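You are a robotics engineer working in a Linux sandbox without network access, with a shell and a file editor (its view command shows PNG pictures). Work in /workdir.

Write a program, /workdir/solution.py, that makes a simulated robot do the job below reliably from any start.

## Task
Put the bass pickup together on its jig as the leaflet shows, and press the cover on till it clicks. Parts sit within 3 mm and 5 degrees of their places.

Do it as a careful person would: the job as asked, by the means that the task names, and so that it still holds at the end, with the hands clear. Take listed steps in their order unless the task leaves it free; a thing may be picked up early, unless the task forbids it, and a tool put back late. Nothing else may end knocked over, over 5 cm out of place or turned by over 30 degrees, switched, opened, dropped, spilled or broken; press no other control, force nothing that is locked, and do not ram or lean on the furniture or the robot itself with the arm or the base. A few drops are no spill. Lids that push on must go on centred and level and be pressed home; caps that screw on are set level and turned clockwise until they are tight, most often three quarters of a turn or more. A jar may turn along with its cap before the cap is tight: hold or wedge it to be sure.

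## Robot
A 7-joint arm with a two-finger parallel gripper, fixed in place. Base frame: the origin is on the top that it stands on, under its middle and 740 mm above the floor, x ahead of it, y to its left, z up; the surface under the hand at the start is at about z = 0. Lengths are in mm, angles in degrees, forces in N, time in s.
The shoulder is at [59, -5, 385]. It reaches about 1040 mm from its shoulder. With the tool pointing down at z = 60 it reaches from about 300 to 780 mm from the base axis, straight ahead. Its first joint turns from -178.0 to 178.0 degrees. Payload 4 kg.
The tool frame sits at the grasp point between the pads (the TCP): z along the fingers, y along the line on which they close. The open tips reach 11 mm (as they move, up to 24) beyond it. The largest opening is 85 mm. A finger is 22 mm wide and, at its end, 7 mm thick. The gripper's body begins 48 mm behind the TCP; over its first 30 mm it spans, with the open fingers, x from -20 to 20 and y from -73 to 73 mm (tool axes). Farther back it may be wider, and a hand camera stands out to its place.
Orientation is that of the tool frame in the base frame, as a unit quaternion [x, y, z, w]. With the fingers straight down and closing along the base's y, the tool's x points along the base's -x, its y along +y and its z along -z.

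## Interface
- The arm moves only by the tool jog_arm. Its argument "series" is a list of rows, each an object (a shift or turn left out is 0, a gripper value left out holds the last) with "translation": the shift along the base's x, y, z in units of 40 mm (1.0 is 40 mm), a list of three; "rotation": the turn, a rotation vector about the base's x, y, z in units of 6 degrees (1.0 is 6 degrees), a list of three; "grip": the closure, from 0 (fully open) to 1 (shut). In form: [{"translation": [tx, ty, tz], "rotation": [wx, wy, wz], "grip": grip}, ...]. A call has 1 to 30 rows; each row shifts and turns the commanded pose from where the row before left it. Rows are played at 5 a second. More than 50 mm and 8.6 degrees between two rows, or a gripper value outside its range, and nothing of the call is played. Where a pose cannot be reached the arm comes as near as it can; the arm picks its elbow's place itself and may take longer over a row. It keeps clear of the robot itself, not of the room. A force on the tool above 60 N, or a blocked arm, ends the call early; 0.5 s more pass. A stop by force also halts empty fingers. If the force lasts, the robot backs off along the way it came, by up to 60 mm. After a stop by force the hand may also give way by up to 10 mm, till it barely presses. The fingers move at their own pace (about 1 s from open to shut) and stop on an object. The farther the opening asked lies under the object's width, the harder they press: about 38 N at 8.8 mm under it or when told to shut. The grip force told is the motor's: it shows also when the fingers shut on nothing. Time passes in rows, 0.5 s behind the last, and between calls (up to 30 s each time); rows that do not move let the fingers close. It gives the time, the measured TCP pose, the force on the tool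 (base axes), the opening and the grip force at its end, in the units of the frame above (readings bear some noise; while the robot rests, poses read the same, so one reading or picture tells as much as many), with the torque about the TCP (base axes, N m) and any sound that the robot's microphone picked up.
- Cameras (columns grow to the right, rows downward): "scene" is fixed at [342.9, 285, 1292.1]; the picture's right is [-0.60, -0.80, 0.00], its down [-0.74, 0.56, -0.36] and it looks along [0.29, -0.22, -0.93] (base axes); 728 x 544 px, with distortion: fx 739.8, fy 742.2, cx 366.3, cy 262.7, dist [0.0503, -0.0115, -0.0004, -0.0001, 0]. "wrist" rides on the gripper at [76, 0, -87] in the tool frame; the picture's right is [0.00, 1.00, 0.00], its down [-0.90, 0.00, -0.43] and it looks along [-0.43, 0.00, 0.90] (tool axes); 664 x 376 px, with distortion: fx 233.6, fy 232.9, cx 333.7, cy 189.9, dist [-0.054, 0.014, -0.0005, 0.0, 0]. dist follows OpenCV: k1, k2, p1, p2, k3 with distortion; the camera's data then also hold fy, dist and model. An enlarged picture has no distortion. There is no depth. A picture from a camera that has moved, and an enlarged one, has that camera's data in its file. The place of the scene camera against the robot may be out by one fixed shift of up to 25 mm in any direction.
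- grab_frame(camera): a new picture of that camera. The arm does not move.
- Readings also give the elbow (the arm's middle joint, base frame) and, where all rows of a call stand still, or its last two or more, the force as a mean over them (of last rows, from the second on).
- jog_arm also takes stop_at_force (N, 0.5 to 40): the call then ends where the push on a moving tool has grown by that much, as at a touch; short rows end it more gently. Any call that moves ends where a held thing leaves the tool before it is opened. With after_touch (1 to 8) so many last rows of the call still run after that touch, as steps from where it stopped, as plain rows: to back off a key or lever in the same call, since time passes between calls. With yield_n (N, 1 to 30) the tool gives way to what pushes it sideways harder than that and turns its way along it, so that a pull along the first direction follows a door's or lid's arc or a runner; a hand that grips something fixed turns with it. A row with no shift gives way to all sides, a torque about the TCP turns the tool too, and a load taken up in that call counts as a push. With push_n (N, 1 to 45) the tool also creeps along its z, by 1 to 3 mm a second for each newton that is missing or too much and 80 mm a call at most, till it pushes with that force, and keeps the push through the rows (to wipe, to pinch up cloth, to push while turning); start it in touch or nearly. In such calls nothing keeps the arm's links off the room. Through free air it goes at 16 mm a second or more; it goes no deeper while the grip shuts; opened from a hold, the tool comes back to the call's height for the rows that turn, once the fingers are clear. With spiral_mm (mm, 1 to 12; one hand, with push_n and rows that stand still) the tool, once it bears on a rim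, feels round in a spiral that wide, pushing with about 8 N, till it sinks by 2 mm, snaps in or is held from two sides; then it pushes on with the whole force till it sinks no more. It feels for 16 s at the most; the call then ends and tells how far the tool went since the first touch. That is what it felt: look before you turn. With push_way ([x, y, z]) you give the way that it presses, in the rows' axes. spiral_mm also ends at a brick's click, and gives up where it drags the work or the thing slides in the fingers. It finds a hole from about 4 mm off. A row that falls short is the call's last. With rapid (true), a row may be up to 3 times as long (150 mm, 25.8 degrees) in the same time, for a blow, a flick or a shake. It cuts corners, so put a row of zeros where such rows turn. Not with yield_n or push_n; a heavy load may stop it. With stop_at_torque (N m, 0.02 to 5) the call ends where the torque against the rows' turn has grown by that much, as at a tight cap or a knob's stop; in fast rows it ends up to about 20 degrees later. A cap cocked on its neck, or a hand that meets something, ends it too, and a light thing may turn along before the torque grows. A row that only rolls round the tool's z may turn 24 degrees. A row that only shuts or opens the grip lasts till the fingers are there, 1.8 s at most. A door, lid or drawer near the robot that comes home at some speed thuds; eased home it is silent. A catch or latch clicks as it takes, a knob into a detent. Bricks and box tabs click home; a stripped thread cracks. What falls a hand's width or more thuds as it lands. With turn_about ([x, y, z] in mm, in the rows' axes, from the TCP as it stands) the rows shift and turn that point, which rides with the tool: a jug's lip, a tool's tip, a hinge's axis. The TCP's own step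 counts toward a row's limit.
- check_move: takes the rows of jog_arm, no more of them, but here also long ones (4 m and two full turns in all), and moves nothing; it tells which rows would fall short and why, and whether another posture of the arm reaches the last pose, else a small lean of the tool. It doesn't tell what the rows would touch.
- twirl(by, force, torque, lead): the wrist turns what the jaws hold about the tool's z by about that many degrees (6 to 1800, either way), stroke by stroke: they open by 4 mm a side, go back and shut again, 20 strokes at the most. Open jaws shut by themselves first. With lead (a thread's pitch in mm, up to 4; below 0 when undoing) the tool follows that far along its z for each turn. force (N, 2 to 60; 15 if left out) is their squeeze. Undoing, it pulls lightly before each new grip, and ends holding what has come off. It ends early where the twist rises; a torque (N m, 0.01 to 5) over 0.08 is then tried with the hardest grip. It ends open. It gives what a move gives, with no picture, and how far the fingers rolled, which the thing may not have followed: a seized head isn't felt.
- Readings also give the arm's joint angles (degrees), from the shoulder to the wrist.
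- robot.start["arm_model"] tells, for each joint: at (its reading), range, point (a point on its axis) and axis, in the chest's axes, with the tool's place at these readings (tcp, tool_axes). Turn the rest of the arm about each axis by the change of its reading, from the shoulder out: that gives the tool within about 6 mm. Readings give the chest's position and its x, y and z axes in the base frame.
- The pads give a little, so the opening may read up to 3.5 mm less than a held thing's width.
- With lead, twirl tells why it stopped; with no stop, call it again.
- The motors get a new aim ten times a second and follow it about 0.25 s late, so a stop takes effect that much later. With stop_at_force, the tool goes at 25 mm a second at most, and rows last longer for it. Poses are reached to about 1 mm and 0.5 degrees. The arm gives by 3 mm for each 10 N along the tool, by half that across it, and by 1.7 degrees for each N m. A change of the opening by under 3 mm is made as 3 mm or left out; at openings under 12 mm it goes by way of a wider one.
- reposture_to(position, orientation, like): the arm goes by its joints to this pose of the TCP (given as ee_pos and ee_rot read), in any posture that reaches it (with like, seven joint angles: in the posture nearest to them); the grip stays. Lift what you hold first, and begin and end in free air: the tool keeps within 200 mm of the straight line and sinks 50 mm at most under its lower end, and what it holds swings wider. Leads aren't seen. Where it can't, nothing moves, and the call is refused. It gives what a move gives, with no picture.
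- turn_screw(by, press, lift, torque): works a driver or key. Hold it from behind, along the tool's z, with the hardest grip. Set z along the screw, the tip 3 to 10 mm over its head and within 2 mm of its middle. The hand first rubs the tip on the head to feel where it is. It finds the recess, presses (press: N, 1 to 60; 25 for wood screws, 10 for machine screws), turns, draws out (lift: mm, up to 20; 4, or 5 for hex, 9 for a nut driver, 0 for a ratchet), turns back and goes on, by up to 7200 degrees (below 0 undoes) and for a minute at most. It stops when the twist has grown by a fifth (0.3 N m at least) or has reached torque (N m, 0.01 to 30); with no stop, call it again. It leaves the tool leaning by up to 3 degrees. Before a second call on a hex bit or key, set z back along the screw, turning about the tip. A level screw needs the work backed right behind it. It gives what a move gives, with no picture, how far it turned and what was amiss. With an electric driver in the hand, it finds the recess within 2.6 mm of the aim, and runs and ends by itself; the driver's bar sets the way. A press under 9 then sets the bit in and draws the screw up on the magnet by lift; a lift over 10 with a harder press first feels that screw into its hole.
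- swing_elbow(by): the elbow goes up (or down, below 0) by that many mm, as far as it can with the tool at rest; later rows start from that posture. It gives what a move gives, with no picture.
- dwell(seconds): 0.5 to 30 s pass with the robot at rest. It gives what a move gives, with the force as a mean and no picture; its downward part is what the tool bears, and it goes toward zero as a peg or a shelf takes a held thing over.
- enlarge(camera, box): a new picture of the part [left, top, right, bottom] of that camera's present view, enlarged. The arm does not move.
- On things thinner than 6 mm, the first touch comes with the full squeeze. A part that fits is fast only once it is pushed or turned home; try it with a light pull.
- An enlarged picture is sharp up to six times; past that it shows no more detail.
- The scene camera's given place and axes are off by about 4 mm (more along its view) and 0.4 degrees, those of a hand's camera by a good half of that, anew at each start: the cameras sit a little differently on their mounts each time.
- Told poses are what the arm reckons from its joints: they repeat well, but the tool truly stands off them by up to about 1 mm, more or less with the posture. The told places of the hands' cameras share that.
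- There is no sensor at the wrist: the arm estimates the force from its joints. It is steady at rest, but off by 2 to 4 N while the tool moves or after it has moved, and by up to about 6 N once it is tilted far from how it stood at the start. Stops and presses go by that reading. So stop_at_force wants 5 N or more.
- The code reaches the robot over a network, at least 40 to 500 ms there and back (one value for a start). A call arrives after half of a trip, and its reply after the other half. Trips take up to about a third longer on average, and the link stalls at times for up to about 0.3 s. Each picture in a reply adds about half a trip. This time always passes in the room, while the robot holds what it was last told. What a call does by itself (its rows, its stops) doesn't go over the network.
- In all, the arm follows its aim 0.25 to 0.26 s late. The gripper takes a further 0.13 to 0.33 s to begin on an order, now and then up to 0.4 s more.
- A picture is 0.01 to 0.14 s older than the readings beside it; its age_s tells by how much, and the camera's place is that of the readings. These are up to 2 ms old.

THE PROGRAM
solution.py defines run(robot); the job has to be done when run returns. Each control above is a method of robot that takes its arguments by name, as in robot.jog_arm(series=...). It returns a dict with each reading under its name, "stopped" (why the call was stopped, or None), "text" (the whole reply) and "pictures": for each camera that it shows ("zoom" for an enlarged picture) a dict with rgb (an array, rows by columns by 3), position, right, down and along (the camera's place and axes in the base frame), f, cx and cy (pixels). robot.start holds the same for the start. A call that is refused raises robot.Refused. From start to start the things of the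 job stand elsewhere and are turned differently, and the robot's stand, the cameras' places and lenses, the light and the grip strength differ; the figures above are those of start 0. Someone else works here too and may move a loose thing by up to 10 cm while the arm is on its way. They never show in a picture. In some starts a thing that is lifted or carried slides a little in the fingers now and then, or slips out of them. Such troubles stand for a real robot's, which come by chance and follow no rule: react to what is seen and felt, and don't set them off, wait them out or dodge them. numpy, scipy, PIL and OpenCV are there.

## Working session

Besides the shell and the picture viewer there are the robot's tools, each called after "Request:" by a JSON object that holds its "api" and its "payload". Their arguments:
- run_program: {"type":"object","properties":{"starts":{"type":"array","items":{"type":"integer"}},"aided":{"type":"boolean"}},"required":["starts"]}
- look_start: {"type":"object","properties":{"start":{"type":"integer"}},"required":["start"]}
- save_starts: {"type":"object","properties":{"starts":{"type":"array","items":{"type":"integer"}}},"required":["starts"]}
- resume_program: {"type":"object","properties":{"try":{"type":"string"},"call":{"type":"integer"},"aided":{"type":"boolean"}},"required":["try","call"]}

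Start 0 reads:
clock: 0.0
ee_pos: [493.3, -227.2, 353.8]
ee_rot: [0.0, 1.0, 0.0, 0.0]
wrist_force: [0.0, 0.0, 0.0]
wrist_torque: [0.0, 0.0, 0.0]
finger_gap: 85.1
finger_force: 0.1
joint angles: [-8.9, 28.4, 30.3, 81.8, -14.5, 73.7, -139.7]
elbow: [259.9, -38.1, 753.0]
chest position: [0.1, 0.1, 384.9]
chest axes: [[1.0, 0.0, 0.0], [0.0, 1.0, 0.0], [0.0, 0.0, 1.0]]
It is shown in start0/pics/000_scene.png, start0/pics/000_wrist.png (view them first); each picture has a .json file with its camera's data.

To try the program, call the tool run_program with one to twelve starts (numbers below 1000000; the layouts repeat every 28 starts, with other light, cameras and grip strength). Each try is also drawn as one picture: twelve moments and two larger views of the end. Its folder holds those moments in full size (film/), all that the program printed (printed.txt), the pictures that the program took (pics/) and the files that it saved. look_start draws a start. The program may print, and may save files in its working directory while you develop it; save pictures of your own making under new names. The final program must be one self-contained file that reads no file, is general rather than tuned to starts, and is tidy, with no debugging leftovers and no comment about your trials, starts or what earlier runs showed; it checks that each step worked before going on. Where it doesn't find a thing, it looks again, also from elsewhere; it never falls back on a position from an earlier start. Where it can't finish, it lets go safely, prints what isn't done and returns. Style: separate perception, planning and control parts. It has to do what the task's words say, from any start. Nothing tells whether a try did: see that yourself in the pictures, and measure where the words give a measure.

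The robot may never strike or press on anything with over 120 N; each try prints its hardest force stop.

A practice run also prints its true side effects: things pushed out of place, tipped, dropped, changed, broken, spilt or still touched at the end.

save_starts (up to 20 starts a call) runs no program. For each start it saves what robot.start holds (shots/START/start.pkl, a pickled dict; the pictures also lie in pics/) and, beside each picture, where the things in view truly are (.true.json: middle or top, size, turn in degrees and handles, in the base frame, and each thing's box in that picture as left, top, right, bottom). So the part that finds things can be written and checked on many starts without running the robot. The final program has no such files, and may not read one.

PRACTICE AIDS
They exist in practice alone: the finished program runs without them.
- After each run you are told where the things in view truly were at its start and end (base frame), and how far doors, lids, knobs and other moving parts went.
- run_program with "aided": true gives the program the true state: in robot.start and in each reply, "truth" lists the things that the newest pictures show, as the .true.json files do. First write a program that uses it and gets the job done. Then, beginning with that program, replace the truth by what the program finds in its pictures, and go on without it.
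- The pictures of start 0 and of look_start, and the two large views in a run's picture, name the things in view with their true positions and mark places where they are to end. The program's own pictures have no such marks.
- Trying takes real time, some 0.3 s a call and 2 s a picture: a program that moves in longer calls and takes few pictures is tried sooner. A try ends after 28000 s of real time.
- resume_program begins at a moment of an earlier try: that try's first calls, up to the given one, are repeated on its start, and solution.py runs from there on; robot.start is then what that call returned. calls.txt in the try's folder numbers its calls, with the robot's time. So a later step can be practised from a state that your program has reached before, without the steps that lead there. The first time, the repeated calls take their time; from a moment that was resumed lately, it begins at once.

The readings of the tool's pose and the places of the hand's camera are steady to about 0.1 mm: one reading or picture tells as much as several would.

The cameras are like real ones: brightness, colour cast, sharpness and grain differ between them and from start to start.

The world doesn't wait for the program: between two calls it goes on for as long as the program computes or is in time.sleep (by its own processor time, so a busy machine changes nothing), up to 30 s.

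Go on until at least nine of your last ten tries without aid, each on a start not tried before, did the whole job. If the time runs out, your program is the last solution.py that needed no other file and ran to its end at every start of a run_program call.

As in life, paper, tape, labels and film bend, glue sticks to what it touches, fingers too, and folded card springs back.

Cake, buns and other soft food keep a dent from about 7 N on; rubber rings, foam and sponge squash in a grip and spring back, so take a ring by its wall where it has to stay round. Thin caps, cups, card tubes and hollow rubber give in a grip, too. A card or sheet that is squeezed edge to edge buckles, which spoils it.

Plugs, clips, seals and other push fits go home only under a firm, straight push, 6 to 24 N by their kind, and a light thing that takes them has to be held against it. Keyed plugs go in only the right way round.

```bash
cd /workdir; ls -laR . | head -60; cat start0/pics/*.json; nproc; free -g; python3 -V; pip list 2>/dev/null
```

```text
.:
total 16
drwxr-xr-x  4 agent agent 4096 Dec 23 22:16 .
drwxr-xr-x 22 root  root  4096 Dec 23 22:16 ..
drwxr-xr-x  2 agent agent 4096 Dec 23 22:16 pics
drwxr-xr-x  3 agent agent 4096 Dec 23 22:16 start0

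./pics:
total 8
drwxr-xr-x 2 agent agent 4096 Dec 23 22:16 .
drwxr-xr-x 4 agent agent 4096 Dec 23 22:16 ..

./start0:
total 12
drwxr-xr-x 3 agent agent 4096 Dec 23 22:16 .
drwxr-xr-x 4 agent agent 4096 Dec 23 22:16 ..
drwxr-xr-x 2 agent agent 4096 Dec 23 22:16 pics

./start0/pics:
total 844
drwxr-xr-x 2 agent agent   4096 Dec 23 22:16 .
drwxr-xr-x 3 agent agent   4096 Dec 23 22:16 ..
-rw-r--r-- 1 agent agent    277 Jan  1  1970 000_scene.json
-rw-r--r-- 1 agent agent 471740 Jan  1  1970 000_scene.png
-rw-r--r-- 1 agent agent    266 Jan  1  1970 000_wrist.json
-rw-r--r-- 1 agent agent 370320 Jan  1  1970 000_wrist.png
{"position": [342.9, 285.0, 1292.1], "right": [-0.6042, -0.7968, 0.0], "down": [-0.7432, 0.5636, -0.3605], "along": [0.2872, -0.2178, -0.9328], "f": 739.8, "cx": 366.3, "cy": 262.7, "fy": 742.2, "dist": [0.0503, -0.0115, -0.0004, -0.0001, 0], "model": "radial", "age_s": 0.072}{"position": [417.3, -226.8, 440.9], "right": [-0.0025, 1.0, 0.0006], "down": [0.9029, 0.002, 0.4299], "along": [0.4299, 0.0015, -0.9029], "f": 233.6, "cx": 333.7, "cy": 189.9, "fy": 232.9, "dist": [-0.054, 0.014, -0.0005, 0.0, 0], "model": "radial", "age_s": 0.075}2
               total        used        free      shared  buff/cache   available
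Mem:               3           0           3           0           0           3
Swap:              0           0           0
Python 3.13.15
```

View /workdir/start0/pics/000_scene.png

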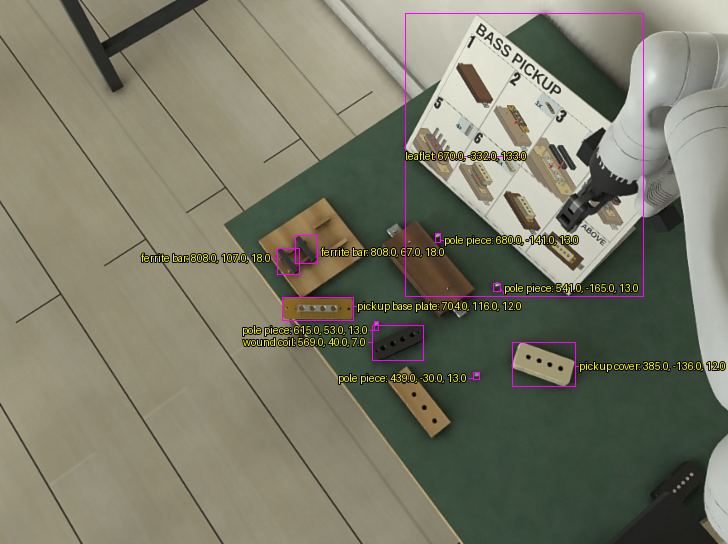

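View /workdir/start0/pics/000_wrist.png

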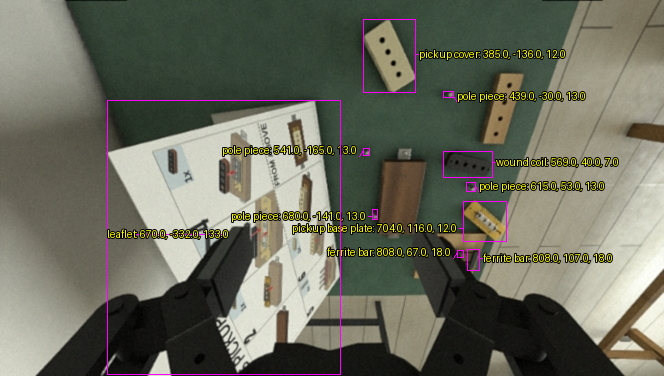

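Request:
{"api": "save_starts", "payload": {"starts": [0,1,2,3,4,5,6,7,8,9,10,11,12,13]}}

```text
shots/0: start.pkl, pics/000_scene.true.json, pics/000_wrist.true.json
shots/1: start.pkl, pics/000_scene.true.json, pics/000_wrist.true.json
shots/2: start.pkl, pics/000_scene.true.json, pics/000_wrist.true.json
shots/3: start.pkl, pics/000_scene.true.json, pics/000_wrist.true.json
shots/4: start.pkl, pics/000_scene.true.json, pics/000_wrist.true.json
shots/5: start.pkl, pics/000_scene.true.json, pics/000_wrist.true.json
shots/6: start.pkl, pics/000_scene.true.json, pics/000_wrist.true.json
shots/7: start.pkl, pics/000_scene.true.json, pics/000_wrist.true.json
shots/8: start.pkl, pics/000_scene.true.json, pics/000_wrist.true.json
shots/9: start.pkl, pics/000_scene.true.json, pics/000_wrist.true.json
shots/10: start.pkl, pics/000_scene.true.json, pics/000_wrist.true.json
shots/11: start.pkl, pics/000_scene.true.json, pics/000_wrist.true.json
shots/12: start.pkl, pics/000_scene.true.json, pics/000_wrist.true.json
shots/13: start.pkl, pics/000_scene.true.json, pics/000_wrist.true.json
```

```bash
cd /workdir; ls -R shots | head -30; cat shots/0/pics/*scene.true.json; python3 -c "
import pickle
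d=pickle.load(open('shots/0/start.pkl','rb'))
for k,v in d.items():
    if k=='pictures':
        for c,p in v.items(): print(c,{a:(b.shape if a=='rgb' else b) for a,b in p.items()})
    else: print(k,repr(v))
"; python3 -c "import cv2,scipy,numpy,PIL;print(cv2.__version__,scipy.__version__,numpy.__version__,PIL.__version__)"; python3 -c "import matplotlib"; python3 -c "import torch"; python3 -c "import sklearn"; which gcc g++
```

```text
shots:
0
1
10
11
12
13
2
3
4
5
6
7
8
9

shots/0:
pics
start.pkl

shots/0/pics:
000_scene.json
000_scene.png
000_scene.true.json
000_wrist.json
000_wrist.png
000_wrist.true.json

shots/1:
pics
{"time_s": 0.0, "things": [{"name": "pickup base plate", "centre": [704.0, 116.0, 12.0], "size": [126.0, 38.0, 17.0], "yaw": 52.0, "tilt": 12, "foot_top_z": [0.0, 25.0], "box": [282, 297, 353, 320]}, {"name": "ferrite bar", "centre": [808.0, 67.0, 18.0], "size": [56.0, 10.0, 8.0], "yaw": 179.0, "tilt": 0, "foot_top_z": [14.0, 22.0], "box": [295, 235, 317, 263]}, {"name": "ferrite bar", "centre": [808.0, 107.0, 18.0], "size": [56.0, 10.0, 8.0], "yaw": 179.0, "tilt": 0, "foot_top_z": [14.0, 22.0], "box": [277, 248, 299, 274]}, {"name": "pole piece", "centre": [439.0, -30.0, 13.0], "size": [8.0, 8.0, 26.0], "yaw": 9.0, "tilt": 0, "foot_top_z": [0.0, 26.0], "box": [473, 372, 479, 379]}, {"name": "pole piece", "centre": [615.0, 53.0, 13.0], "size": [8.0, 8.0, 26.0], "yaw": -152.0, "tilt": 0, "foot_top_z": [0.0, 26.0], "box": [374, 321, 378, 330]}, {"name": "pole piece", "centre": [541.0, -165.0, 13.0], "size": [8.0, 8.0, 26.0], "yaw": 51.0, "tilt": 0, "foot_top_z": [0.0, 26.0], "box": [493, 283, 500, 291]}, {"name": "pole piece", "centre": [680.0, -141.0, 13.0], "size": [8.0, 8.0, 26.0], "yaw": 152.0, "tilt": 0, "foot_top_z": [0.0, 26.0], "box": [435,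 233, 440, 242]}, {"name": "wound coil", "centre": [569.0, 40.0, 7.0], "size": [91.0, 32.0, 14.0], "yaw": 77.0, "tilt": 0, "foot_top_z": [0.0, 14.0], "box": [372, 325, 423, 360]}, {"name": "pickup cover", "centre": [385.0, -136.0, 12.0], "size": [97.0, 43.0, 24.0], "yaw": 32.0, "tilt": 0, "foot_top_z": [0.0, 24.0], "box": [512, 342, 575, 386]}, {"name": "leaflet", "centre": [670.0, -332.0, 133.0], "size": [420.0, 193.0, 265.0], "yaw": -174.0, "tilt": 0, "foot_top_z": [0.0, 265.0], "box": [405, 13, 643, 296]}]}stopped None
text 'clock: 0.0\nee_pos: [493.3, -227.2, 353.8]\nee_rot: [0.0, 1.0, 0.0, 0.0]\nwrist_force: [0.0, 0.0, 0.0]\nwrist_torque: [0.0, 0.0, 0.0]\nfinger_gap: 85.1\nfinger_force: 0.1\njoint angles: [-8.9, 28.4, 30.3, 81.8, -14.5, 73.7, -139.7]\nelbow: [259.9, -38.1, 753.0]\nchest position: [0.1, 0.1, 384.9]\nchest axes: [[1.0, 0.0, 0.0], [0.0, 1.0, 0.0], [0.0, 0.0, 1.0]]'
clock 0.0
ee_pos [493.3, -227.2, 353.8]
ee_rot [0.0, 1.0, 0.0, 0.0]
wrist_force [0.0, 0.0, 0.0]
wrist_torque [0.0, 0.0, 0.0]
finger_gap 85.1
finger_force 0.1
joint angles [-8.9, 28.4, 30.3, 81.8, -14.5, 73.7, -139.7]
elbow [259.9, -38.1, 753.0]
chest position [0.1, 0.1, 384.9]
chest axes [[1.0, 0.0, 0.0], [0.0, 1.0, 0.0], [0.0, 0.0, 1.0]]
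scene {'position': array([ 342.9,  285. , 1292.1]), 'right': array([-0.6042, -0.7968,  0.    ]), 'down': array([-0.7432,  0.5636, -0.3605]), 'along': array([ 0.2872, -0.2178, -0.9328]), 'f': 739.8, 'cx': 366.3, 'cy': 262.7, 'fy': 742.2, 'dist': array([ 0.0503, -0.0115, -0.0004, -0.0001,  0.    ]), 'model': 'radial', 'age_s': 0.072, 'rgb': (544, 728, 3)}
wrist {'position': array([ 417.3, -226.8,  440.9]), 'right': array([-2.5e-03,  1.0e+00,  6.0e-04]), 'down': array([0.9029, 0.002 , 0.4299]), 'along': array([ 0.4299,  0.0015, -0.9029]), 'f': 233.6, 'cx': 333.7, 'cy': 189.9, 'fy': 232.9, 'dist': array([-0.054 ,  0.014 , -0.0005,  0.    ,  0.    ]), 'model': 'radial', 'age_s': 0.075, 'rgb': (376, 664, 3)}
arm_model {'at': [-8.89, 28.4, 30.31, 81.83, -14.48, 73.69, -139.74], 'range': [[-175.0, 175.0], [-126.0, 126.0], [-175.0, 175.0], [2.0, 145.0], [-175.0, 175.0], [-117.0, 117.0], [-175.0, 175.0]], 'point': [[60.0, 0.0, -128.3], [59.2, -5.3, 0.0], [157.1, -27.1, 185.1], [259.6, -37.5, 368.6], [415.9, -161.8, 308.4], [493.5, -227.3, 278.6], [493.5, -227.2, 111.1]], 'axis': [[0.0, 0.0, 1.0], [0.1545, 0.988, 0.0], [-0.47, 0.0735, -0.8796], [0.572, 0.7844, -0.2401], [-0.7322, 0.6201, 0.2815], [0.6462, 0.7631, -0.0002], [0.0007, -0.0003, 1.0]], 'slides': [False, False, False, False, False, False, False], 'tcp': [493.4, -227.1, -30.9], 'tool_axes': [[-1.0, -0.0001, 0.0007], [-0.0001, 1.0, 0.0003], [-0.0007, 0.0003, -1.0]]}
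4.12.0 1.16.1 2.3.5 12.3.0Traceback (most recent call last):
  File "<string>", line 1, in <module>
    import matplotlib
ModuleNotFoundError: No module named 'matplotlib'
Traceback (most recent call last):
  File "<string>", line 1, in <module>
    import torch
ModuleNotFoundError: No module named 'torch'
Traceback (most recent call last):
  File "<string>", line 1, in <module>
    import sklearn
ModuleNotFoundError: No module named 'sklearn'
which: no gcc in (/usr/local/sbin:/usr/local/bin:/usr/sbin:/usr/bin:/sbin:/bin)
which: no g++ in (/usr/local/sbin:/usr/local/bin:/usr/sbin:/usr/bin:/sbin:/bin)
```

```bash
cd /workdir; mkdir -p v; python3 -c "
import pickle,numpy as np,cv2
ims=[]
for s in range(12):
    d=pickle.load(open(f'shots/{s}/start.pkl','rb'))
    im=d['pictures']['scene']['rgb'][:,:,::-1].copy()
    cv2.putText(im,str(s),(10,30),0,1,(0,0,255),2)
    ims.append(im)
    print(s,d['ee_pos'],d['ee_rot'],d['joint angles'],d['pictures']['scene']['position'],d['pictures']['scene']['f'],d['pictures']['wrist']['f'],d['pictures']['wrist']['rgb'].shape)
for k in range(2):
    cv2.imwrite(f'v/m{k}.png',np.vstack([np.hstack(ims[6*k+3*r:6*k+3*r+3]) for r in range(2)]))
"
python3 -c "
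import json
for s in range(14):
    print('--',s)
    for t in json.load(open(f'/workdir/shots/{s}/pics/000_scene.true.json'))['things']:
        print('  ',t['name'],t['centre'],t['size'],t['yaw'],t['tilt'],t['foot_top_z'])
"
```

```text
0 [493.3, -227.2, 353.8] [0.0, 1.0, 0.0, 0.0] [-8.9, 28.4, 30.3, 81.8, -14.5, 73.7, -139.7] [ 342.9  285.  1292.1] 739.8 233.6 (376, 664, 3)
1 [517.6, 222.4, 294.5] [-0.004, 1.0, 0.0, 0.0] [6.6, 36.6, -32.9, 82.4, 20.6, 67.0, 138.0] [602.6 180.5 926.7] 575.0 233.6 (376, 664, 3)
2 [484.2, -245.6, 319.8] [0.001, 1.0, 0.0, 0.0] [-14.3, 29.7, 25.2, 85.4, -13.1, 67.9, -138.5] [394.3 197.6 936.1] 655.3 233.6 (376, 664, 3)
3 [459.6, -289.7, 354.2] [0.0, 1.0, 0.001, 0.0] [-25.4, 27.7, 17.2, 80.6, -8.3, 73.0, -136.9] [684.7 150.2 949.7] 532.9 233.6 (376, 664, 3)
4 [228.2, 398.3, 334.6] [0.0, 1.0, -0.001, -0.001] [61.9, 21.0, -7.0, 94.3, 2.7, 64.9, 110.4] [ 366.   871.9 1283.8] 704.5 233.6 (376, 664, 3)
5 [299.4, -299.3, 290.6] [0.001, 1.0, -0.001, 0.001] [-49.3, 17.8, 2.9, 108.4, -1.1, 53.8, -127.3] [1016.  -169.8  612.9] 739.8 233.6 (376, 664, 3)
6 [542.9, 33.9, 317.4] [0.0, 1.0, 0.0, 0.001] [-28.0, 39.4, -56.2, 85.2, 33.4, 73.2, 148.2] [464.3 255.3 966.5] 599.2 233.6 (376, 664, 3)
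7 [187.7, -413.3, 292.8] [-0.001, 1.0, 0.001, 0.0] [-71.9, 23.4, 1.6, 99.0, -0.7, 57.7, -106.2] [ 424.9 -167.9  993.7] 550.0 233.6 (376, 664, 3)
8 [364.6, -402.8, 338.9] [0.0, 1.0, -0.001, 0.0] [-45.2, 29.6, 12.7, 79.9, -6.5, 71.1, -121.6] [ 552.4  136.5 1022.6] 643.4 233.6 (376, 664, 3)
9 [491.6, 206.4, 252.5] [0.0, 1.0, 0.001, 0.001] [6.3, 35.4, -30.2, 92.6, 20.3, 57.3, 137.1] [810.9 228.5 939.3] 598.4 233.6 (376, 664, 3)
10 [263.7, 475.1, 296.0] [0.0, 1.0, 0.0, 0.0] [62.3, 33.7, -7.3, 81.1, 4.4, 65.5, 109.8] [388.3 731.1 968.8] 601.1 233.6 (376, 664, 3)
11 [365.8, 265.1, 328.6] [0.0, 1.0, 0.0, 0.0] [29.9, 18.4, -14.3, 100.0, 5.1, 62.2, 134.1] [671.7 302.4 953.1] 684.7 233.6 (376, 664, 3)
-- 0
   pickup base plate [704.0, 116.0, 12.0] [126.0, 38.0, 17.0] 52.0 12 [0.0, 25.0]
   ferrite bar [808.0, 67.0, 18.0] [56.0, 10.0, 8.0] 179.0 0 [14.0, 22.0]
   ferrite bar [808.0, 107.0, 18.0] [56.0, 10.0, 8.0] 179.0 0 [14.0, 22.0]
   pole piece [439.0, -30.0, 13.0] [8.0, 8.0, 26.0] 9.0 0 [0.0, 26.0]
   pole piece [615.0, 53.0, 13.0] [8.0, 8.0, 26.0] -152.0 0 [0.0, 26.0]
   pole piece [541.0, -165.0, 13.0] [8.0, 8.0, 26.0] 51.0 0 [0.0, 26.0]
   pole piece [680.0, -141.0, 13.0] [8.0, 8.0, 26.0] 152.0 0 [0.0, 26.0]
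   wound coil [569.0, 40.0, 7.0] [91.0, 32.0, 14.0] 77.0 0 [0.0, 14.0]
   pickup cover [385.0, -136.0, 12.0] [97.0, 43.0, 24.0] 32.0 0 [0.0, 24.0]
   leaflet [670.0, -332.0, 133.0] [420.0, 193.0, 265.0] -174.0 0 [0.0, 265.0]
-- 1
   pickup base plate [688.0, -176.0, 18.0] [126.0, 38.0, 17.0] 99.0 9 [0.0, 36.0]
   ferrite bar [670.0, -53.0, 18.0] [56.0, 10.0, 8.0] -149.0 0 [14.0, 22.0]
   ferrite bar [649.0, -19.0, 18.0] [56.0, 10.0, 8.0] -149.0 0 [14.0, 22.0]
   pole piece [314.0, -49.0, 13.0] [8.0, 8.0, 26.0] -49.0 0 [0.0, 26.0]
   pole piece [364.0, -188.0, 13.0] [8.0, 8.0, 26.0] 168.0 0 [0.0, 26.0]
   pole piece [415.0, -13.0, 13.0] [8.0, 8.0, 26.0] -135.0 0 [0.0, 26.0]
   pole piece [501.0, -53.0, 13.0] [8.0, 8.0, 26.0] 91.0 0 [0.0, 26.0]
   wound coil [447.0, 59.0, 7.0] [91.0, 32.0, 14.0] 0.0 0 [0.0, 14.0]
   pickup cover [243.0, -189.0, 12.0] [97.0, 43.0, 24.0] -104.0 0 [0.0, 24.0]
   drilled block [315.0, 25.0, 7.0] [120.0, 40.0, 14.0] 180.0 0 [0.0, 14.0]
   parts rest [678.0, -66.0, 8.0] [140.0, 150.0, 16.0] -149.0 0 [0.0, 16.0]
-- 2
   pickup base plate [688.0, 2.0, 9.0] [126.0, 38.0, 17.0] 128.0 0 [0.0, 17.0]
   ferrite bar [835.0, 26.0, 18.0] [56.0, 10.0, 8.0] -174.0 0 [14.0, 22.0]
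   ferrite bar [831.0, 66.0, 18.0] [56.0, 10.0, 8.0] -174.0 0 [14.0, 22.0]
   pole piece [393.0, 28.0, 13.0] [8.0, 8.0, 26.0] -28.0 0 [0.0, 26.0]
   pole piece [556.0, 66.0, 13.0] [8.0, 8.0, 26.0] -69.0 0 [0.0, 26.0]
   pole piece [509.0, -192.0, 13.0] [8.0, 8.0, 26.0] -126.0 0 [0.0, 26.0]
   pole piece [421.0, -208.0, 13.0] [8.0, 8.0, 26.0] 153.0 0 [0.0, 26.0]
   wound coil [584.0, -36.0, 7.0] [91.0, 32.0, 14.0] 167.0 0 [0.0, 14.0]
   pickup cover [383.0, -119.0, 12.0] [97.0, 43.0, 24.0] 170.0 0 [0.0, 24.0]
   leaflet [684.0, -345.0, 133.0] [420.0, 193.0, 265.0] -174.0 0 [0.0, 265.0]
   drilled block [482.0, 58.0, 7.0] [120.0, 40.0, 14.0] 173.0 0 [0.0, 14.0]
-- 3
   pickup base plate [606.0, 88.0, 13.0] [126.0, 38.0, 17.0] -33.0 4 [0.0, 26.0]
   ferrite bar [723.0, 44.0, 18.0] [56.0, 10.0, 8.0] 163.0 0 [14.0, 22.0]
   ferrite bar [735.0, 82.0, 18.0] [56.0, 10.0, 8.0] 163.0 0 [14.0, 22.0]
   pole piece [563.0, -28.0, 13.0] [8.0, 8.0, 26.0] -55.0 0 [0.0, 26.0]
   pole piece [327.0, 51.0, 13.0] [8.0, 8.0, 26.0] -37.0 0 [0.0, 26.0]
   pole piece [449.0, 4.0, 13.0] [8.0, 8.0, 26.0] -109.0 0 [0.0, 26.0]
   pole piece [592.0, -156.0, 13.0] [8.0, 8.0, 26.0] 165.0 0 [0.0, 26.0]
   wound coil [559.0, 70.0, 7.0] [91.0, 32.0, 14.0] -28.0 0 [0.0, 14.0]
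   pickup cover [388.0, -156.0, 12.0] [97.0, 43.0, 24.0] 52.0 0 [0.0, 24.0]
   leaflet [559.0, -335.0, 133.0] [420.0, 193.0, 265.0] -177.0 0 [0.0, 265.0]
-- 4
   pickup base plate [411.0, 466.0, 9.0] [126.0, 38.0, 17.0] -49.0 0 [0.0, 17.0]
   ferrite bar [584.0, 615.0, 18.0] [56.0, 10.0, 8.0] -134.0 0 [14.0, 22.0]
   ferrite bar [555.0, 643.0, 18.0] [56.0, 10.0, 8.0] -134.0 0 [14.0, 22.0]
   pole piece [505.0, 531.0, 13.0] [8.0, 8.0, 26.0] -147.0 0 [0.0, 26.0]
   pole piece [323.0, 118.0, 13.0] [8.0, 8.0, 26.0] 125.0 0 [0.0, 26.0]
   pole piece [227.0, 290.0, 13.0] [8.0, 8.0, 26.0] -138.0 0 [0.0, 26.0]
   pole piece [319.0, 179.0, 13.0] [8.0, 8.0, 26.0] 142.0 0 [0.0, 26.0]
   wound coil [354.0, 255.0, 7.0] [91.0, 32.0, 14.0] 10.0 0 [0.0, 14.0]
   pickup cover [460.0, 197.0, 12.0] [97.0, 43.0, 24.0] 9.0 0 [0.0, 24.0]
   drilled block [311.0, 346.0, 7.0] [120.0, 40.0, 14.0] -135.0 0 [0.0, 14.0]
-- 5
   pickup base plate [400.0, -419.0, 9.0] [126.0, 38.0, 17.0] 54.0 0 [0.0, 17.0]
   ferrite bar [491.0, -486.0, 18.0] [56.0, 10.0, 8.0] 136.0 0 [14.0, 22.0]
   ferrite bar [519.0, -457.0, 18.0] [56.0, 10.0, 8.0] 136.0 0 [14.0, 22.0]
   pole piece [295.0, -399.0, 13.0] [8.0, 8.0, 26.0] 143.0 0 [0.0, 26.0]
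   pole piece [168.0, -214.0, 13.0] [8.0, 8.0, 26.0] -28.0 0 [0.0, 26.0]
   pole piece [461.0, -347.0, 13.0] [8.0, 8.0, 26.0] 126.0 0 [0.0, 26.0]
   pole piece [124.0, -239.0, 13.0] [8.0, 8.0, 26.0] 160.0 0 [0.0, 26.0]
   wound coil [326.0, -330.0, 7.0] [91.0, 32.0, 14.0] -43.0 0 [0.0, 14.0]
   pickup cover [25.0, -280.0, 12.0] [97.0, 43.0, 24.0] -46.0 0 [0.0, 24.0]
   drilled block [240.0, -205.0, 7.0] [120.0, 40.0, 14.0] 135.0 0 [0.0, 14.0]
   leaflet [163.0, -607.0, 133.0] [420.0, 193.0, 265.0] 144.0 0 [0.0, 265.0]
   parts rest [480.0, -496.0, 8.0] [140.0, 150.0, 16.0] 136.0 0 [0.0, 16.0]
-- 6
   pickup base plate [727.0, 35.0, 13.0] [126.0, 38.0, 17.0] -27.0 4 [0.0, 27.0]
   ferrite bar [840.0, 31.0, 18.0] [56.0, 10.0, 8.0] 179.0 0 [14.0, 22.0]
   ferrite bar [840.0, 71.0, 18.0] [56.0, 10.0, 8.0] 179.0 0 [14.0, 22.0]
   pole piece [440.0, 133.0, 13.0] [8.0, 8.0, 26.0] 135.0 0 [0.0, 26.0]
   pole piece [328.0, -73.0, 13.0] [8.0, 8.0, 26.0] 177.0 0 [0.0, 26.0]
   pole piece [516.0, -10.0, 13.0] [8.0, 8.0, 26.0] -22.0 0 [0.0, 26.0]
   pole piece [608.0, 132.0, 13.0] [8.0, 8.0, 26.0] 100.0 0 [0.0, 26.0]
   wound coil [635.0, 27.0, 7.0] [91.0, 32.0, 14.0] -110.0 0 [0.0, 14.0]
   pickup cover [425.0, -66.0, 12.0] [97.0, 43.0, 24.0] -63.0 0 [0.0, 24.0]
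   drilled block [465.0, 75.0, 7.0] [120.0, 40.0, 14.0] 180.0 0 [0.0, 14.0]
   parts rest [839.0, 16.0, 8.0] [140.0, 150.0, 16.0] 179.0 0 [0.0, 16.0]
   leaflet [699.0, -302.0, 133.0] [420.0, 193.0, 265.0] -170.0 0 [0.0, 265.0]
-- 7
   pickup base plate [490.0, -440.0, 9.0] [126.0, 38.0, 17.0] 63.0 0 [0.0, 17.0]
   ferrite bar [556.0, -567.0, 18.0] [56.0, 10.0, 8.0] 139.0 0 [14.0, 22.0]
   ferrite bar [582.0, -536.0, 18.0] [56.0, 10.0, 8.0] 139.0 0 [14.0, 22.0]
   pole piece [411.0, -545.0, 13.0] [8.0, 8.0, 26.0] -130.0 0 [0.0, 26.0]
   pole piece [251.0, -176.0, 13.0] [8.0, 8.0, 26.0] -57.0 0 [0.0, 26.0]
   pole piece [135.0, -394.0, 13.0] [8.0, 8.0, 26.0] -175.0 0 [0.0, 26.0]
   pole piece [166.0, -452.0, 13.0] [8.0, 8.0, 26.0] -29.0 0 [0.0, 26.0]
   wound coil [393.0, -386.0, 7.0] [91.0, 32.0, 14.0] -161.0 0 [0.0, 14.0]
   pickup cover [96.0, -229.0, 12.0] [97.0, 43.0, 24.0] 159.0 0 [0.0, 24.0]
   leaflet [128.0, -615.0, 133.0] [420.0, 193.0, 265.0] 132.0 0 [0.0, 265.0]
   drilled block [311.0, -276.0, 7.0] [120.0, 40.0, 14.0] 135.0 0 [0.0, 14.0]
-- 8
   pickup base plate [587.0, 41.0, 9.0] [126.0, 38.0, 17.0] -135.0 0 [0.0, 17.0]
   ferrite bar [825.0, -82.0, 18.0] [56.0, 10.0, 8.0] -168.0 0 [14.0, 22.0]
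   ferrite bar [817.0, -43.0, 18.0] [56.0, 10.0, 8.0] -168.0 0 [14.0, 22.0]
   pole piece [379.0, 1.0, 13.0] [8.0, 8.0, 26.0] 58.0 0 [0.0, 26.0]
   pole piece [315.0, -80.0, 13.0] [8.0, 8.0, 26.0] 74.0 0 [0.0, 26.0]
   pole piece [673.0, -20.0, 13.0] [8.0, 8.0, 26.0] 90.0 0 [0.0, 26.0]
   pole piece [694.0, 32.0, 13.0] [8.0, 8.0, 26.0] 58.0 0 [0.0, 26.0]
   wound coil [531.0, -59.0, 7.0] [91.0, 32.0, 14.0] 4.0 0 [0.0, 14.0]
   pickup cover [446.0, -179.0, 12.0] [97.0, 43.0, 24.0] -42.0 0 [0.0, 24.0]
   leaflet [536.0, -368.0, 133.0] [420.0, 193.0, 265.0] -177.0 0 [0.0, 265.0]
   stop tailpiece [95.0, -365.0, 8.0] [18.0, 102.0, 15.0] 176.0 0 [0.0, 15.0]
-- 9
   pickup base plate [692.0, -46.0, 9.0] [126.0, 38.0, 17.0] 161.0 0 [0.0, 17.0]
   ferrite bar [848.0, -27.0, 18.0] [56.0, 10.0, 8.0] 175.0 0 [14.0, 22.0]
   ferrite bar [851.0, 13.0, 18.0] [56.0, 10.0, 8.0] 175.0 0 [14.0, 22.0]
   pole piece [321.0, -23.0, 13.0] [8.0, 8.0, 26.0] -169.0 0 [0.0, 26.0]
   pole piece [654.0, 41.0, 13.0] [8.0, 8.0, 26.0] 33.0 0 [0.0, 26.0]
   pole piece [360.0, 64.0, 13.0] [8.0, 8.0, 26.0] 97.0 0 [0.0, 26.0]
   pole piece [559.0, 18.0, 13.0] [8.0, 8.0, 26.0] -138.0 0 [0.0, 26.0]
   wound coil [531.0, -45.0, 7.0] [91.0, 32.0, 14.0] -159.0 0 [0.0, 14.0]
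   pickup cover [287.0, -128.0, 12.0] [97.0, 43.0, 24.0] -60.0 0 [0.0, 24.0]
   drilled block [465.0, 25.0, 7.0] [120.0, 40.0, 14.0] 180.0 0 [0.0, 14.0]
-- 10
   pickup base plate [433.0, 513.0, 9.0] [126.0, 38.0, 17.0] 70.0 0 [0.0, 17.0]
   ferrite bar [625.0, 577.0, 18.0] [56.0, 10.0, 8.0] -133.0 0 [14.0, 22.0]
   ferrite bar [596.0, 604.0, 18.0] [56.0, 10.0, 8.0] -133.0 0 [14.0, 22.0]
   pole piece [371.0, 418.0, 13.0] [8.0, 8.0, 26.0] 17.0 0 [0.0, 26.0]
   pole piece [478.0, 214.0, 13.0] [8.0, 8.0, 26.0] 139.0 0 [0.0, 26.0]
   pole piece [352.0, 253.0, 13.0] [8.0, 8.0, 26.0] -153.0 0 [0.0, 26.0]
   pole piece [380.0, 321.0, 13.0] [8.0, 8.0, 26.0] 116.0 0 [0.0, 26.0]
   wound coil [460.0, 394.0, 7.0] [91.0, 32.0, 14.0] 7.0 0 [0.0, 14.0]
   pickup cover [380.0, 144.0, 12.0] [97.0, 43.0, 24.0] 130.0 0 [0.0, 24.0]
   drilled block [311.0, 346.0, 7.0] [120.0, 40.0, 14.0] -135.0 0 [0.0, 14.0]
-- 11
   pickup base plate [747.0, -8.0, 9.0] [126.0, 38.0, 17.0] -126.0 0 [0.0, 17.0]
   ferrite bar [832.0, -47.0, 18.0] [56.0, 10.0, 8.0] 145.0 0 [14.0, 22.0]
   ferrite bar [856.0, -14.0, 18.0] [56.0, 10.0, 8.0] 145.0 0 [14.0, 22.0]
   pole piece [431.0, -246.0, 13.0] [8.0, 8.0, 26.0] 84.0 0 [0.0, 26.0]
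   pole piece [643.0, 23.0, 13.0] [8.0, 8.0, 26.0] -142.0 0 [0.0, 26.0]
   pole piece [635.0, -38.0, 13.0] [8.0, 8.0, 26.0] 95.0 0 [0.0, 26.0]
   pole piece [403.0, -63.0, 13.0] [8.0, 8.0, 26.0] 177.0 0 [0.0, 26.0]
   wound coil [310.0, 2.0, 7.0] [91.0, 32.0, 14.0] -49.0 0 [0.0, 14.0]
   pickup cover [436.0, -159.0, 12.0] [97.0, 43.0, 24.0] -27.0 0 [0.0, 24.0]
   drilled block [465.0, 25.0, 7.0] [120.0, 40.0, 14.0] 180.0 0 [0.0, 14.0]
-- 12
   pickup base plate [629.0, -27.0, 9.0] [126.0, 38.0, 17.0] -123.0 0 [0.0, 17.0]
   ferrite bar [794.0, 4.0, 18.0] [56.0, 10.0, 8.0] -176.0 0 [14.0, 22.0]
   ferrite bar [791.0, 44.0, 18.0] [56.0, 10.0, 8.0] -176.0 0 [14.0, 22.0]
   pole piece [514.0, -83.0, 13.0] [8.0, 8.0, 26.0] -130.0 0 [0.0, 26.0]
   pole piece [547.0, 50.0, 13.0] [8.0, 8.0, 26.0] -106.0 0 [0.0, 26.0]
   pole piece [451.0, -103.0, 13.0] [8.0, 8.0, 26.0] 62.0 0 [0.0, 26.0]
   pole piece [547.0, -19.0, 13.0] [8.0, 8.0, 26.0] -152.0 0 [0.0, 26.0]
   wound coil [386.0, -122.0, 7.0] [91.0, 32.0, 14.0] 125.0 0 [0.0, 14.0]
   pickup cover [468.0, -209.0, 12.0] [97.0, 43.0, 24.0] 179.0 0 [0.0, 24.0]
   leaflet [648.0, -384.0, 133.0] [420.0, 193.0, 265.0] -172.0 0 [0.0, 265.0]
-- 13
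   pickup base plate [644.0, -196.0, 21.0] [126.0, 38.0, 17.0] -94.0 11 [0.0, 41.0]
   ferrite bar [710.0, -142.0, 18.0] [56.0, 10.0, 8.0] 130.0 0 [14.0, 22.0]
   ferrite bar [741.0, -116.0, 18.0] [56.0, 10.0, 8.0] 130.0 0 [14.0, 22.0]
   pole piece [455.0, 121.0, 13.0] [8.0, 8.0, 26.0] -16.0 0 [0.0, 26.0]
   pole piece [563.0, 22.0, 13.0] [8.0, 8.0, 26.0] -62.0 0 [0.0, 26.0]
   pole piece [368.0, 311.0, 13.0] [8.0, 8.0, 26.0] -143.0 0 [0.0, 26.0]
   pole piece [582.0, -39.0, 13.0] [8.0, 8.0, 26.0] 145.0 0 [0.0, 26.0]
   wound coil [595.0, 110.0, 7.0] [91.0, 32.0, 14.0] 46.0 0 [0.0, 14.0]
   pickup cover [653.0, 37.0, 12.0] [97.0, 43.0, 24.0] -154.0 0 [0.0, 24.0]
   leaflet [366.0, -250.0, 133.0] [420.0, 193.0, 265.0] 141.0 0 [0.0, 265.0]
   parts rest [699.0, -152.0, 8.0] [140.0, 150.0, 16.0] 130.0 0 [0.0, 16.0]
```

View /workdir/v/m0.png

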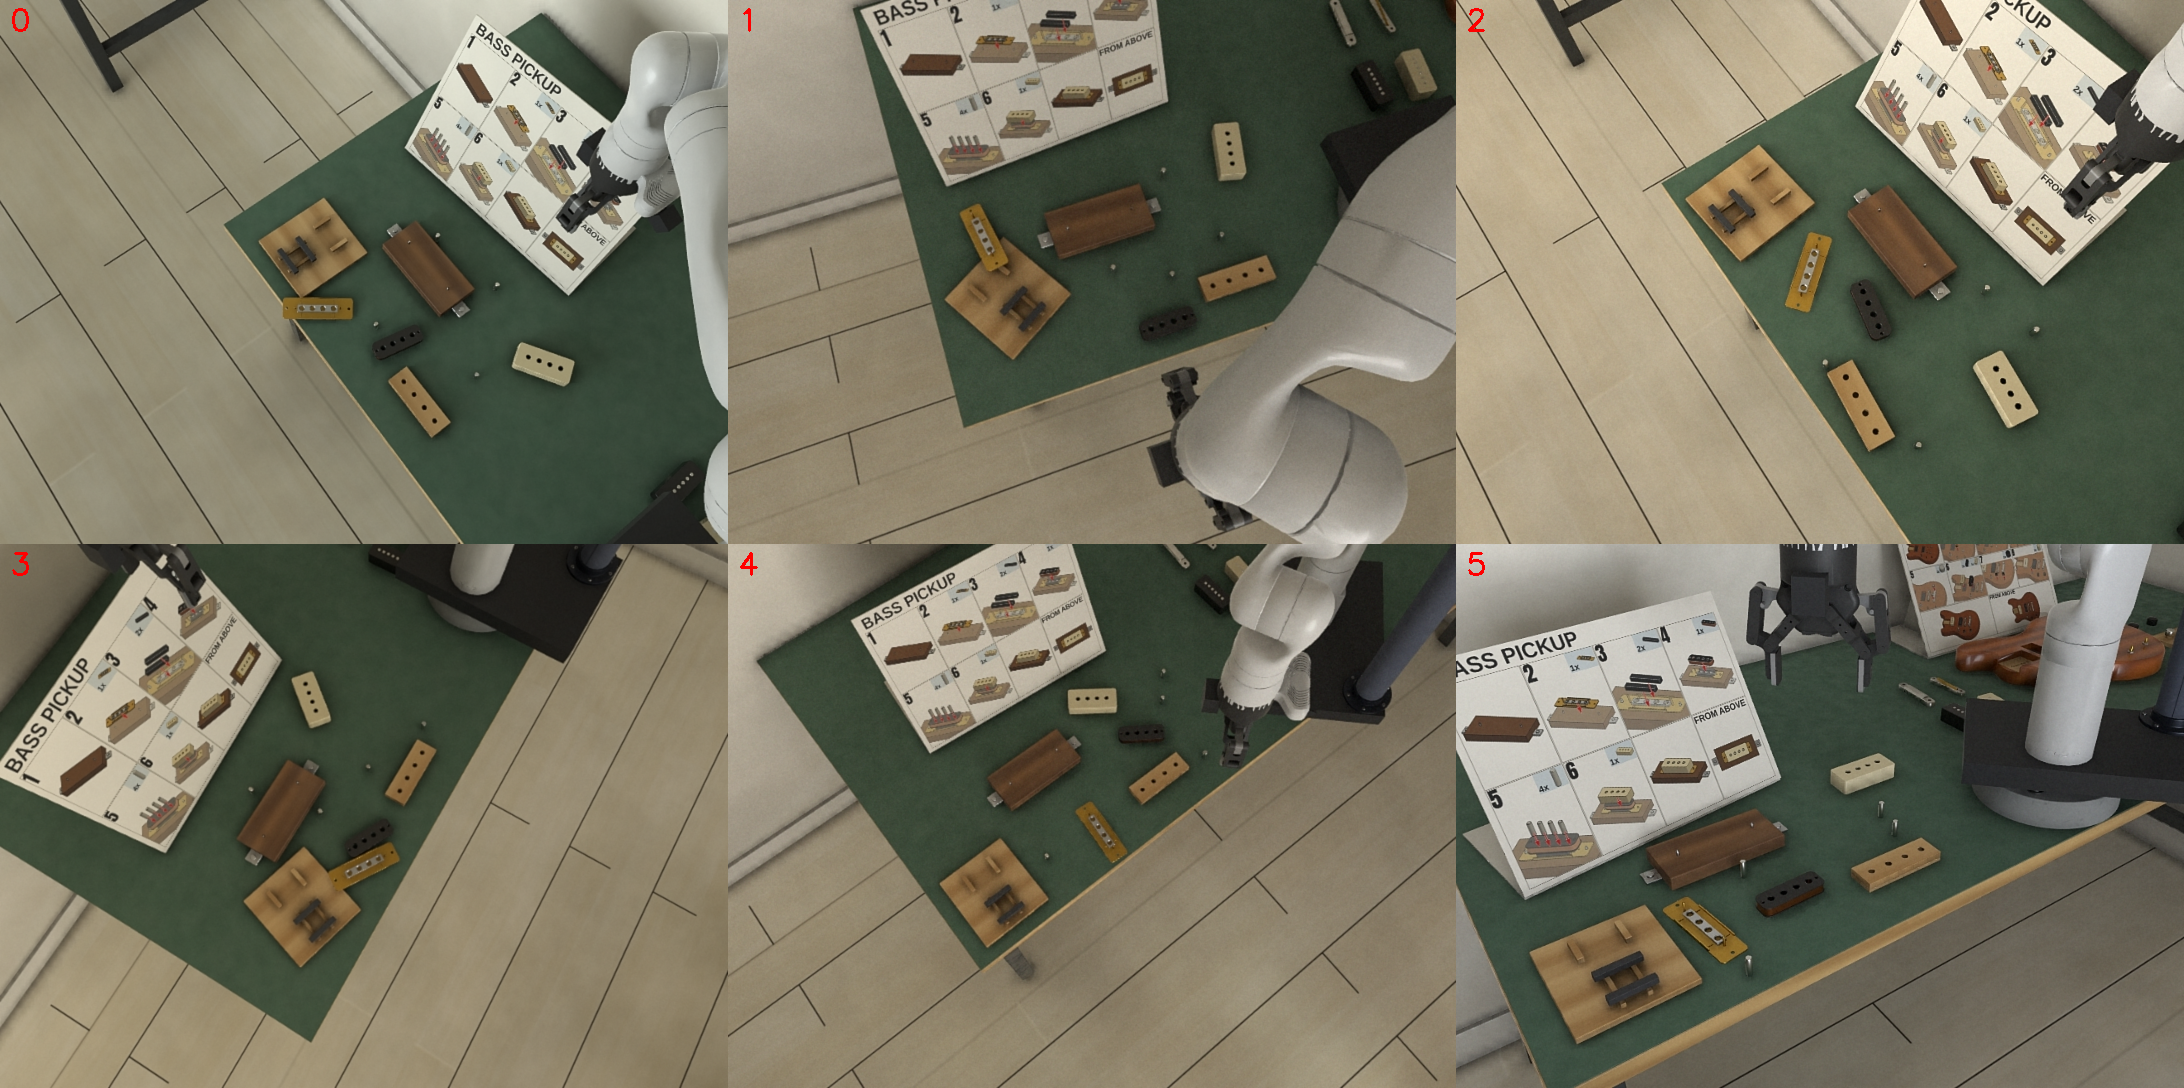

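View /workdir/v/m1.png

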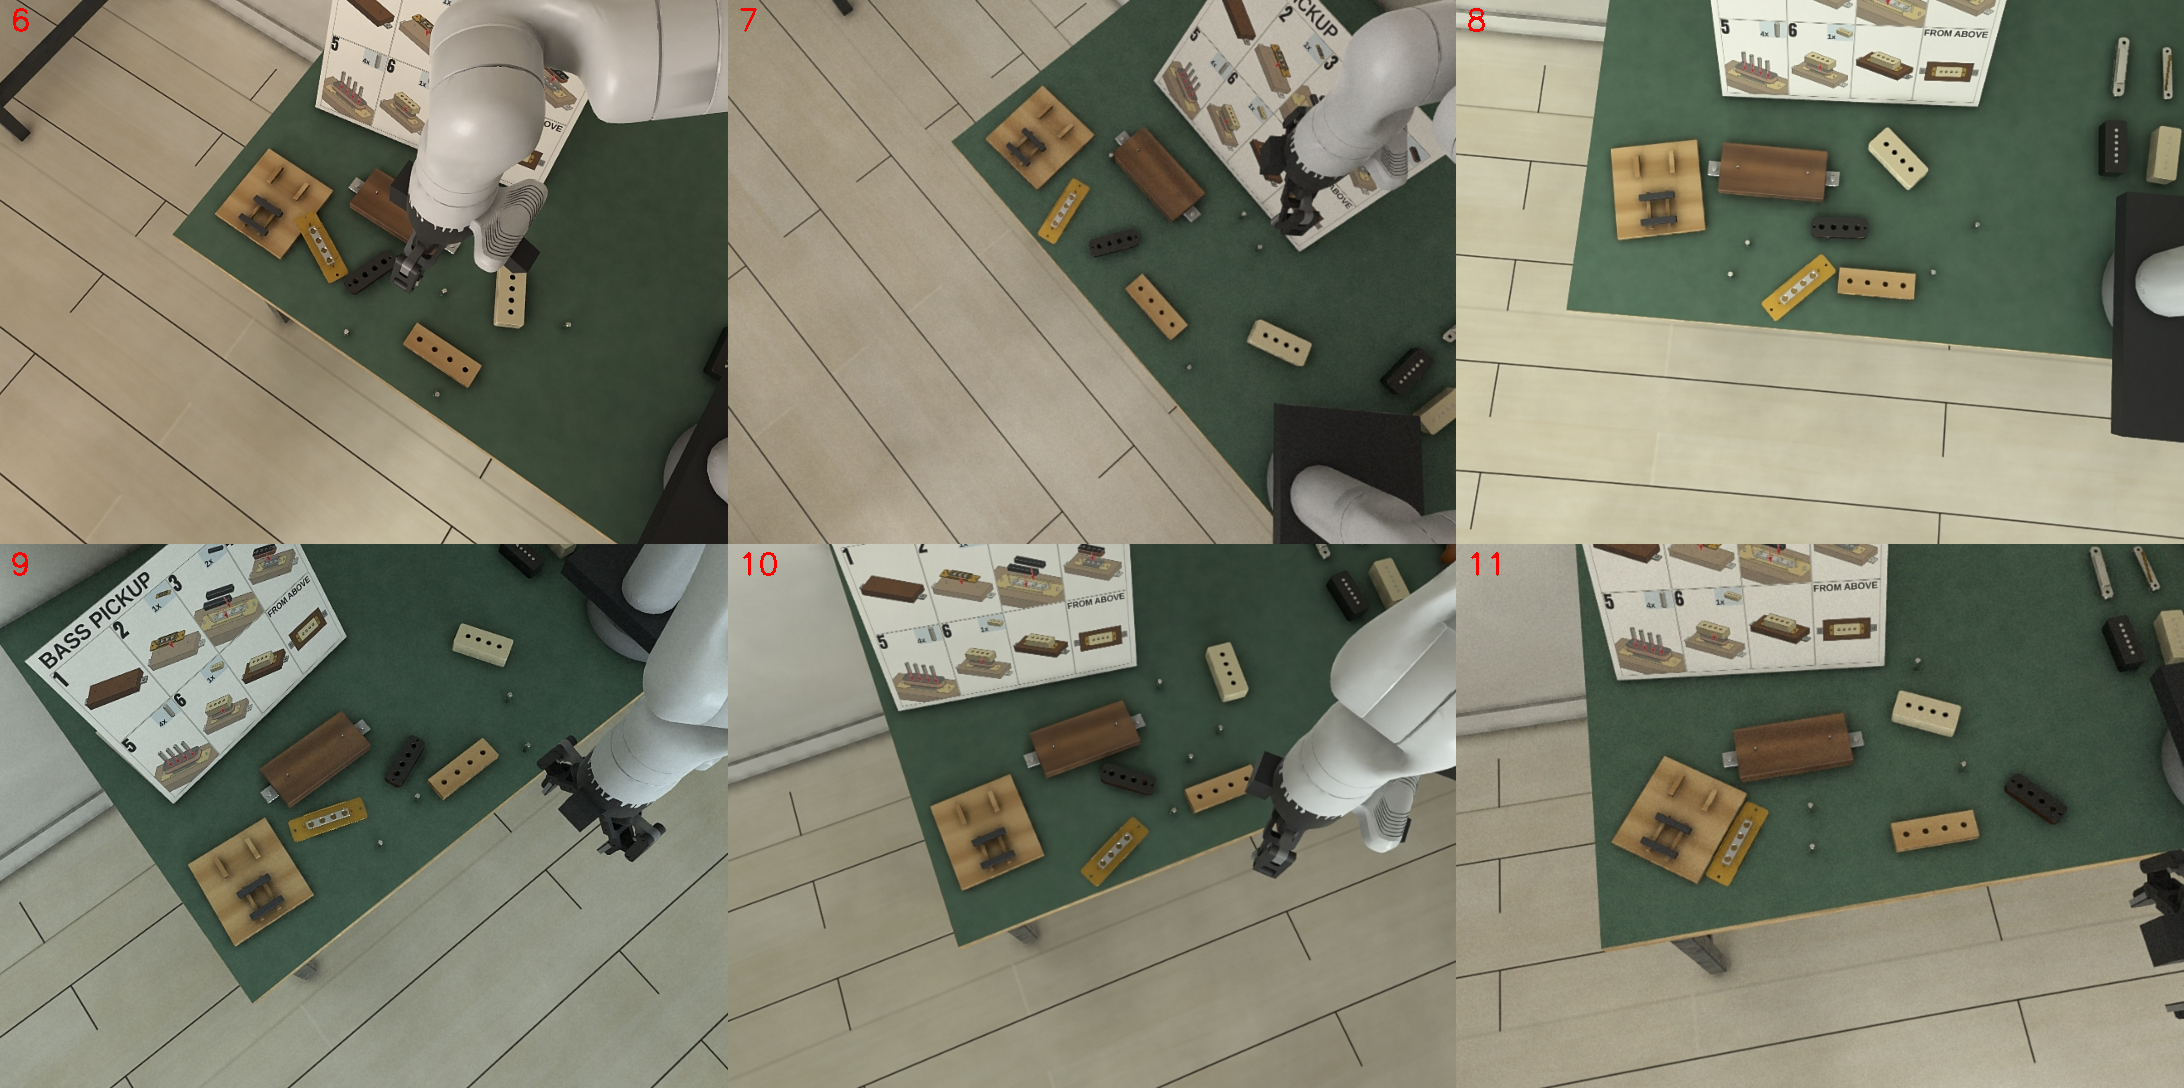

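```bash
cd /workdir; cat > solution.py <<'E'
import numpy as np, cv2
def run(robot):
    boxes={'l1':[0,110,180,250],'l2':[130,60,310,220],'l3':[0,210,190,360],'l4':[170,150,340,290],
     'plate':[190,335,310,425],'coil':[280,305,390,388],'jig':[180,250,340,360],'rest':[70,350,250,500],'cover':[360,190,460,265],'pole':[400,250,480,310]}
    for k,b in boxes.items():
        r=robot.enlarge(camera='scene',box=b)
        p=r['pictures']['zoom']
        print(k,p['rgb'].shape,{a:v for a,v in p.items() if a!='rgb'})
        cv2.imwrite(f'z_{k}.png',p['rgb'][:,:,::-1])
    print(r['text'])
    print([m for m in dir(robot) if not m.startswith('_')])
    print(robot.start.get('truth'))
E
```

```text
(no output)
```

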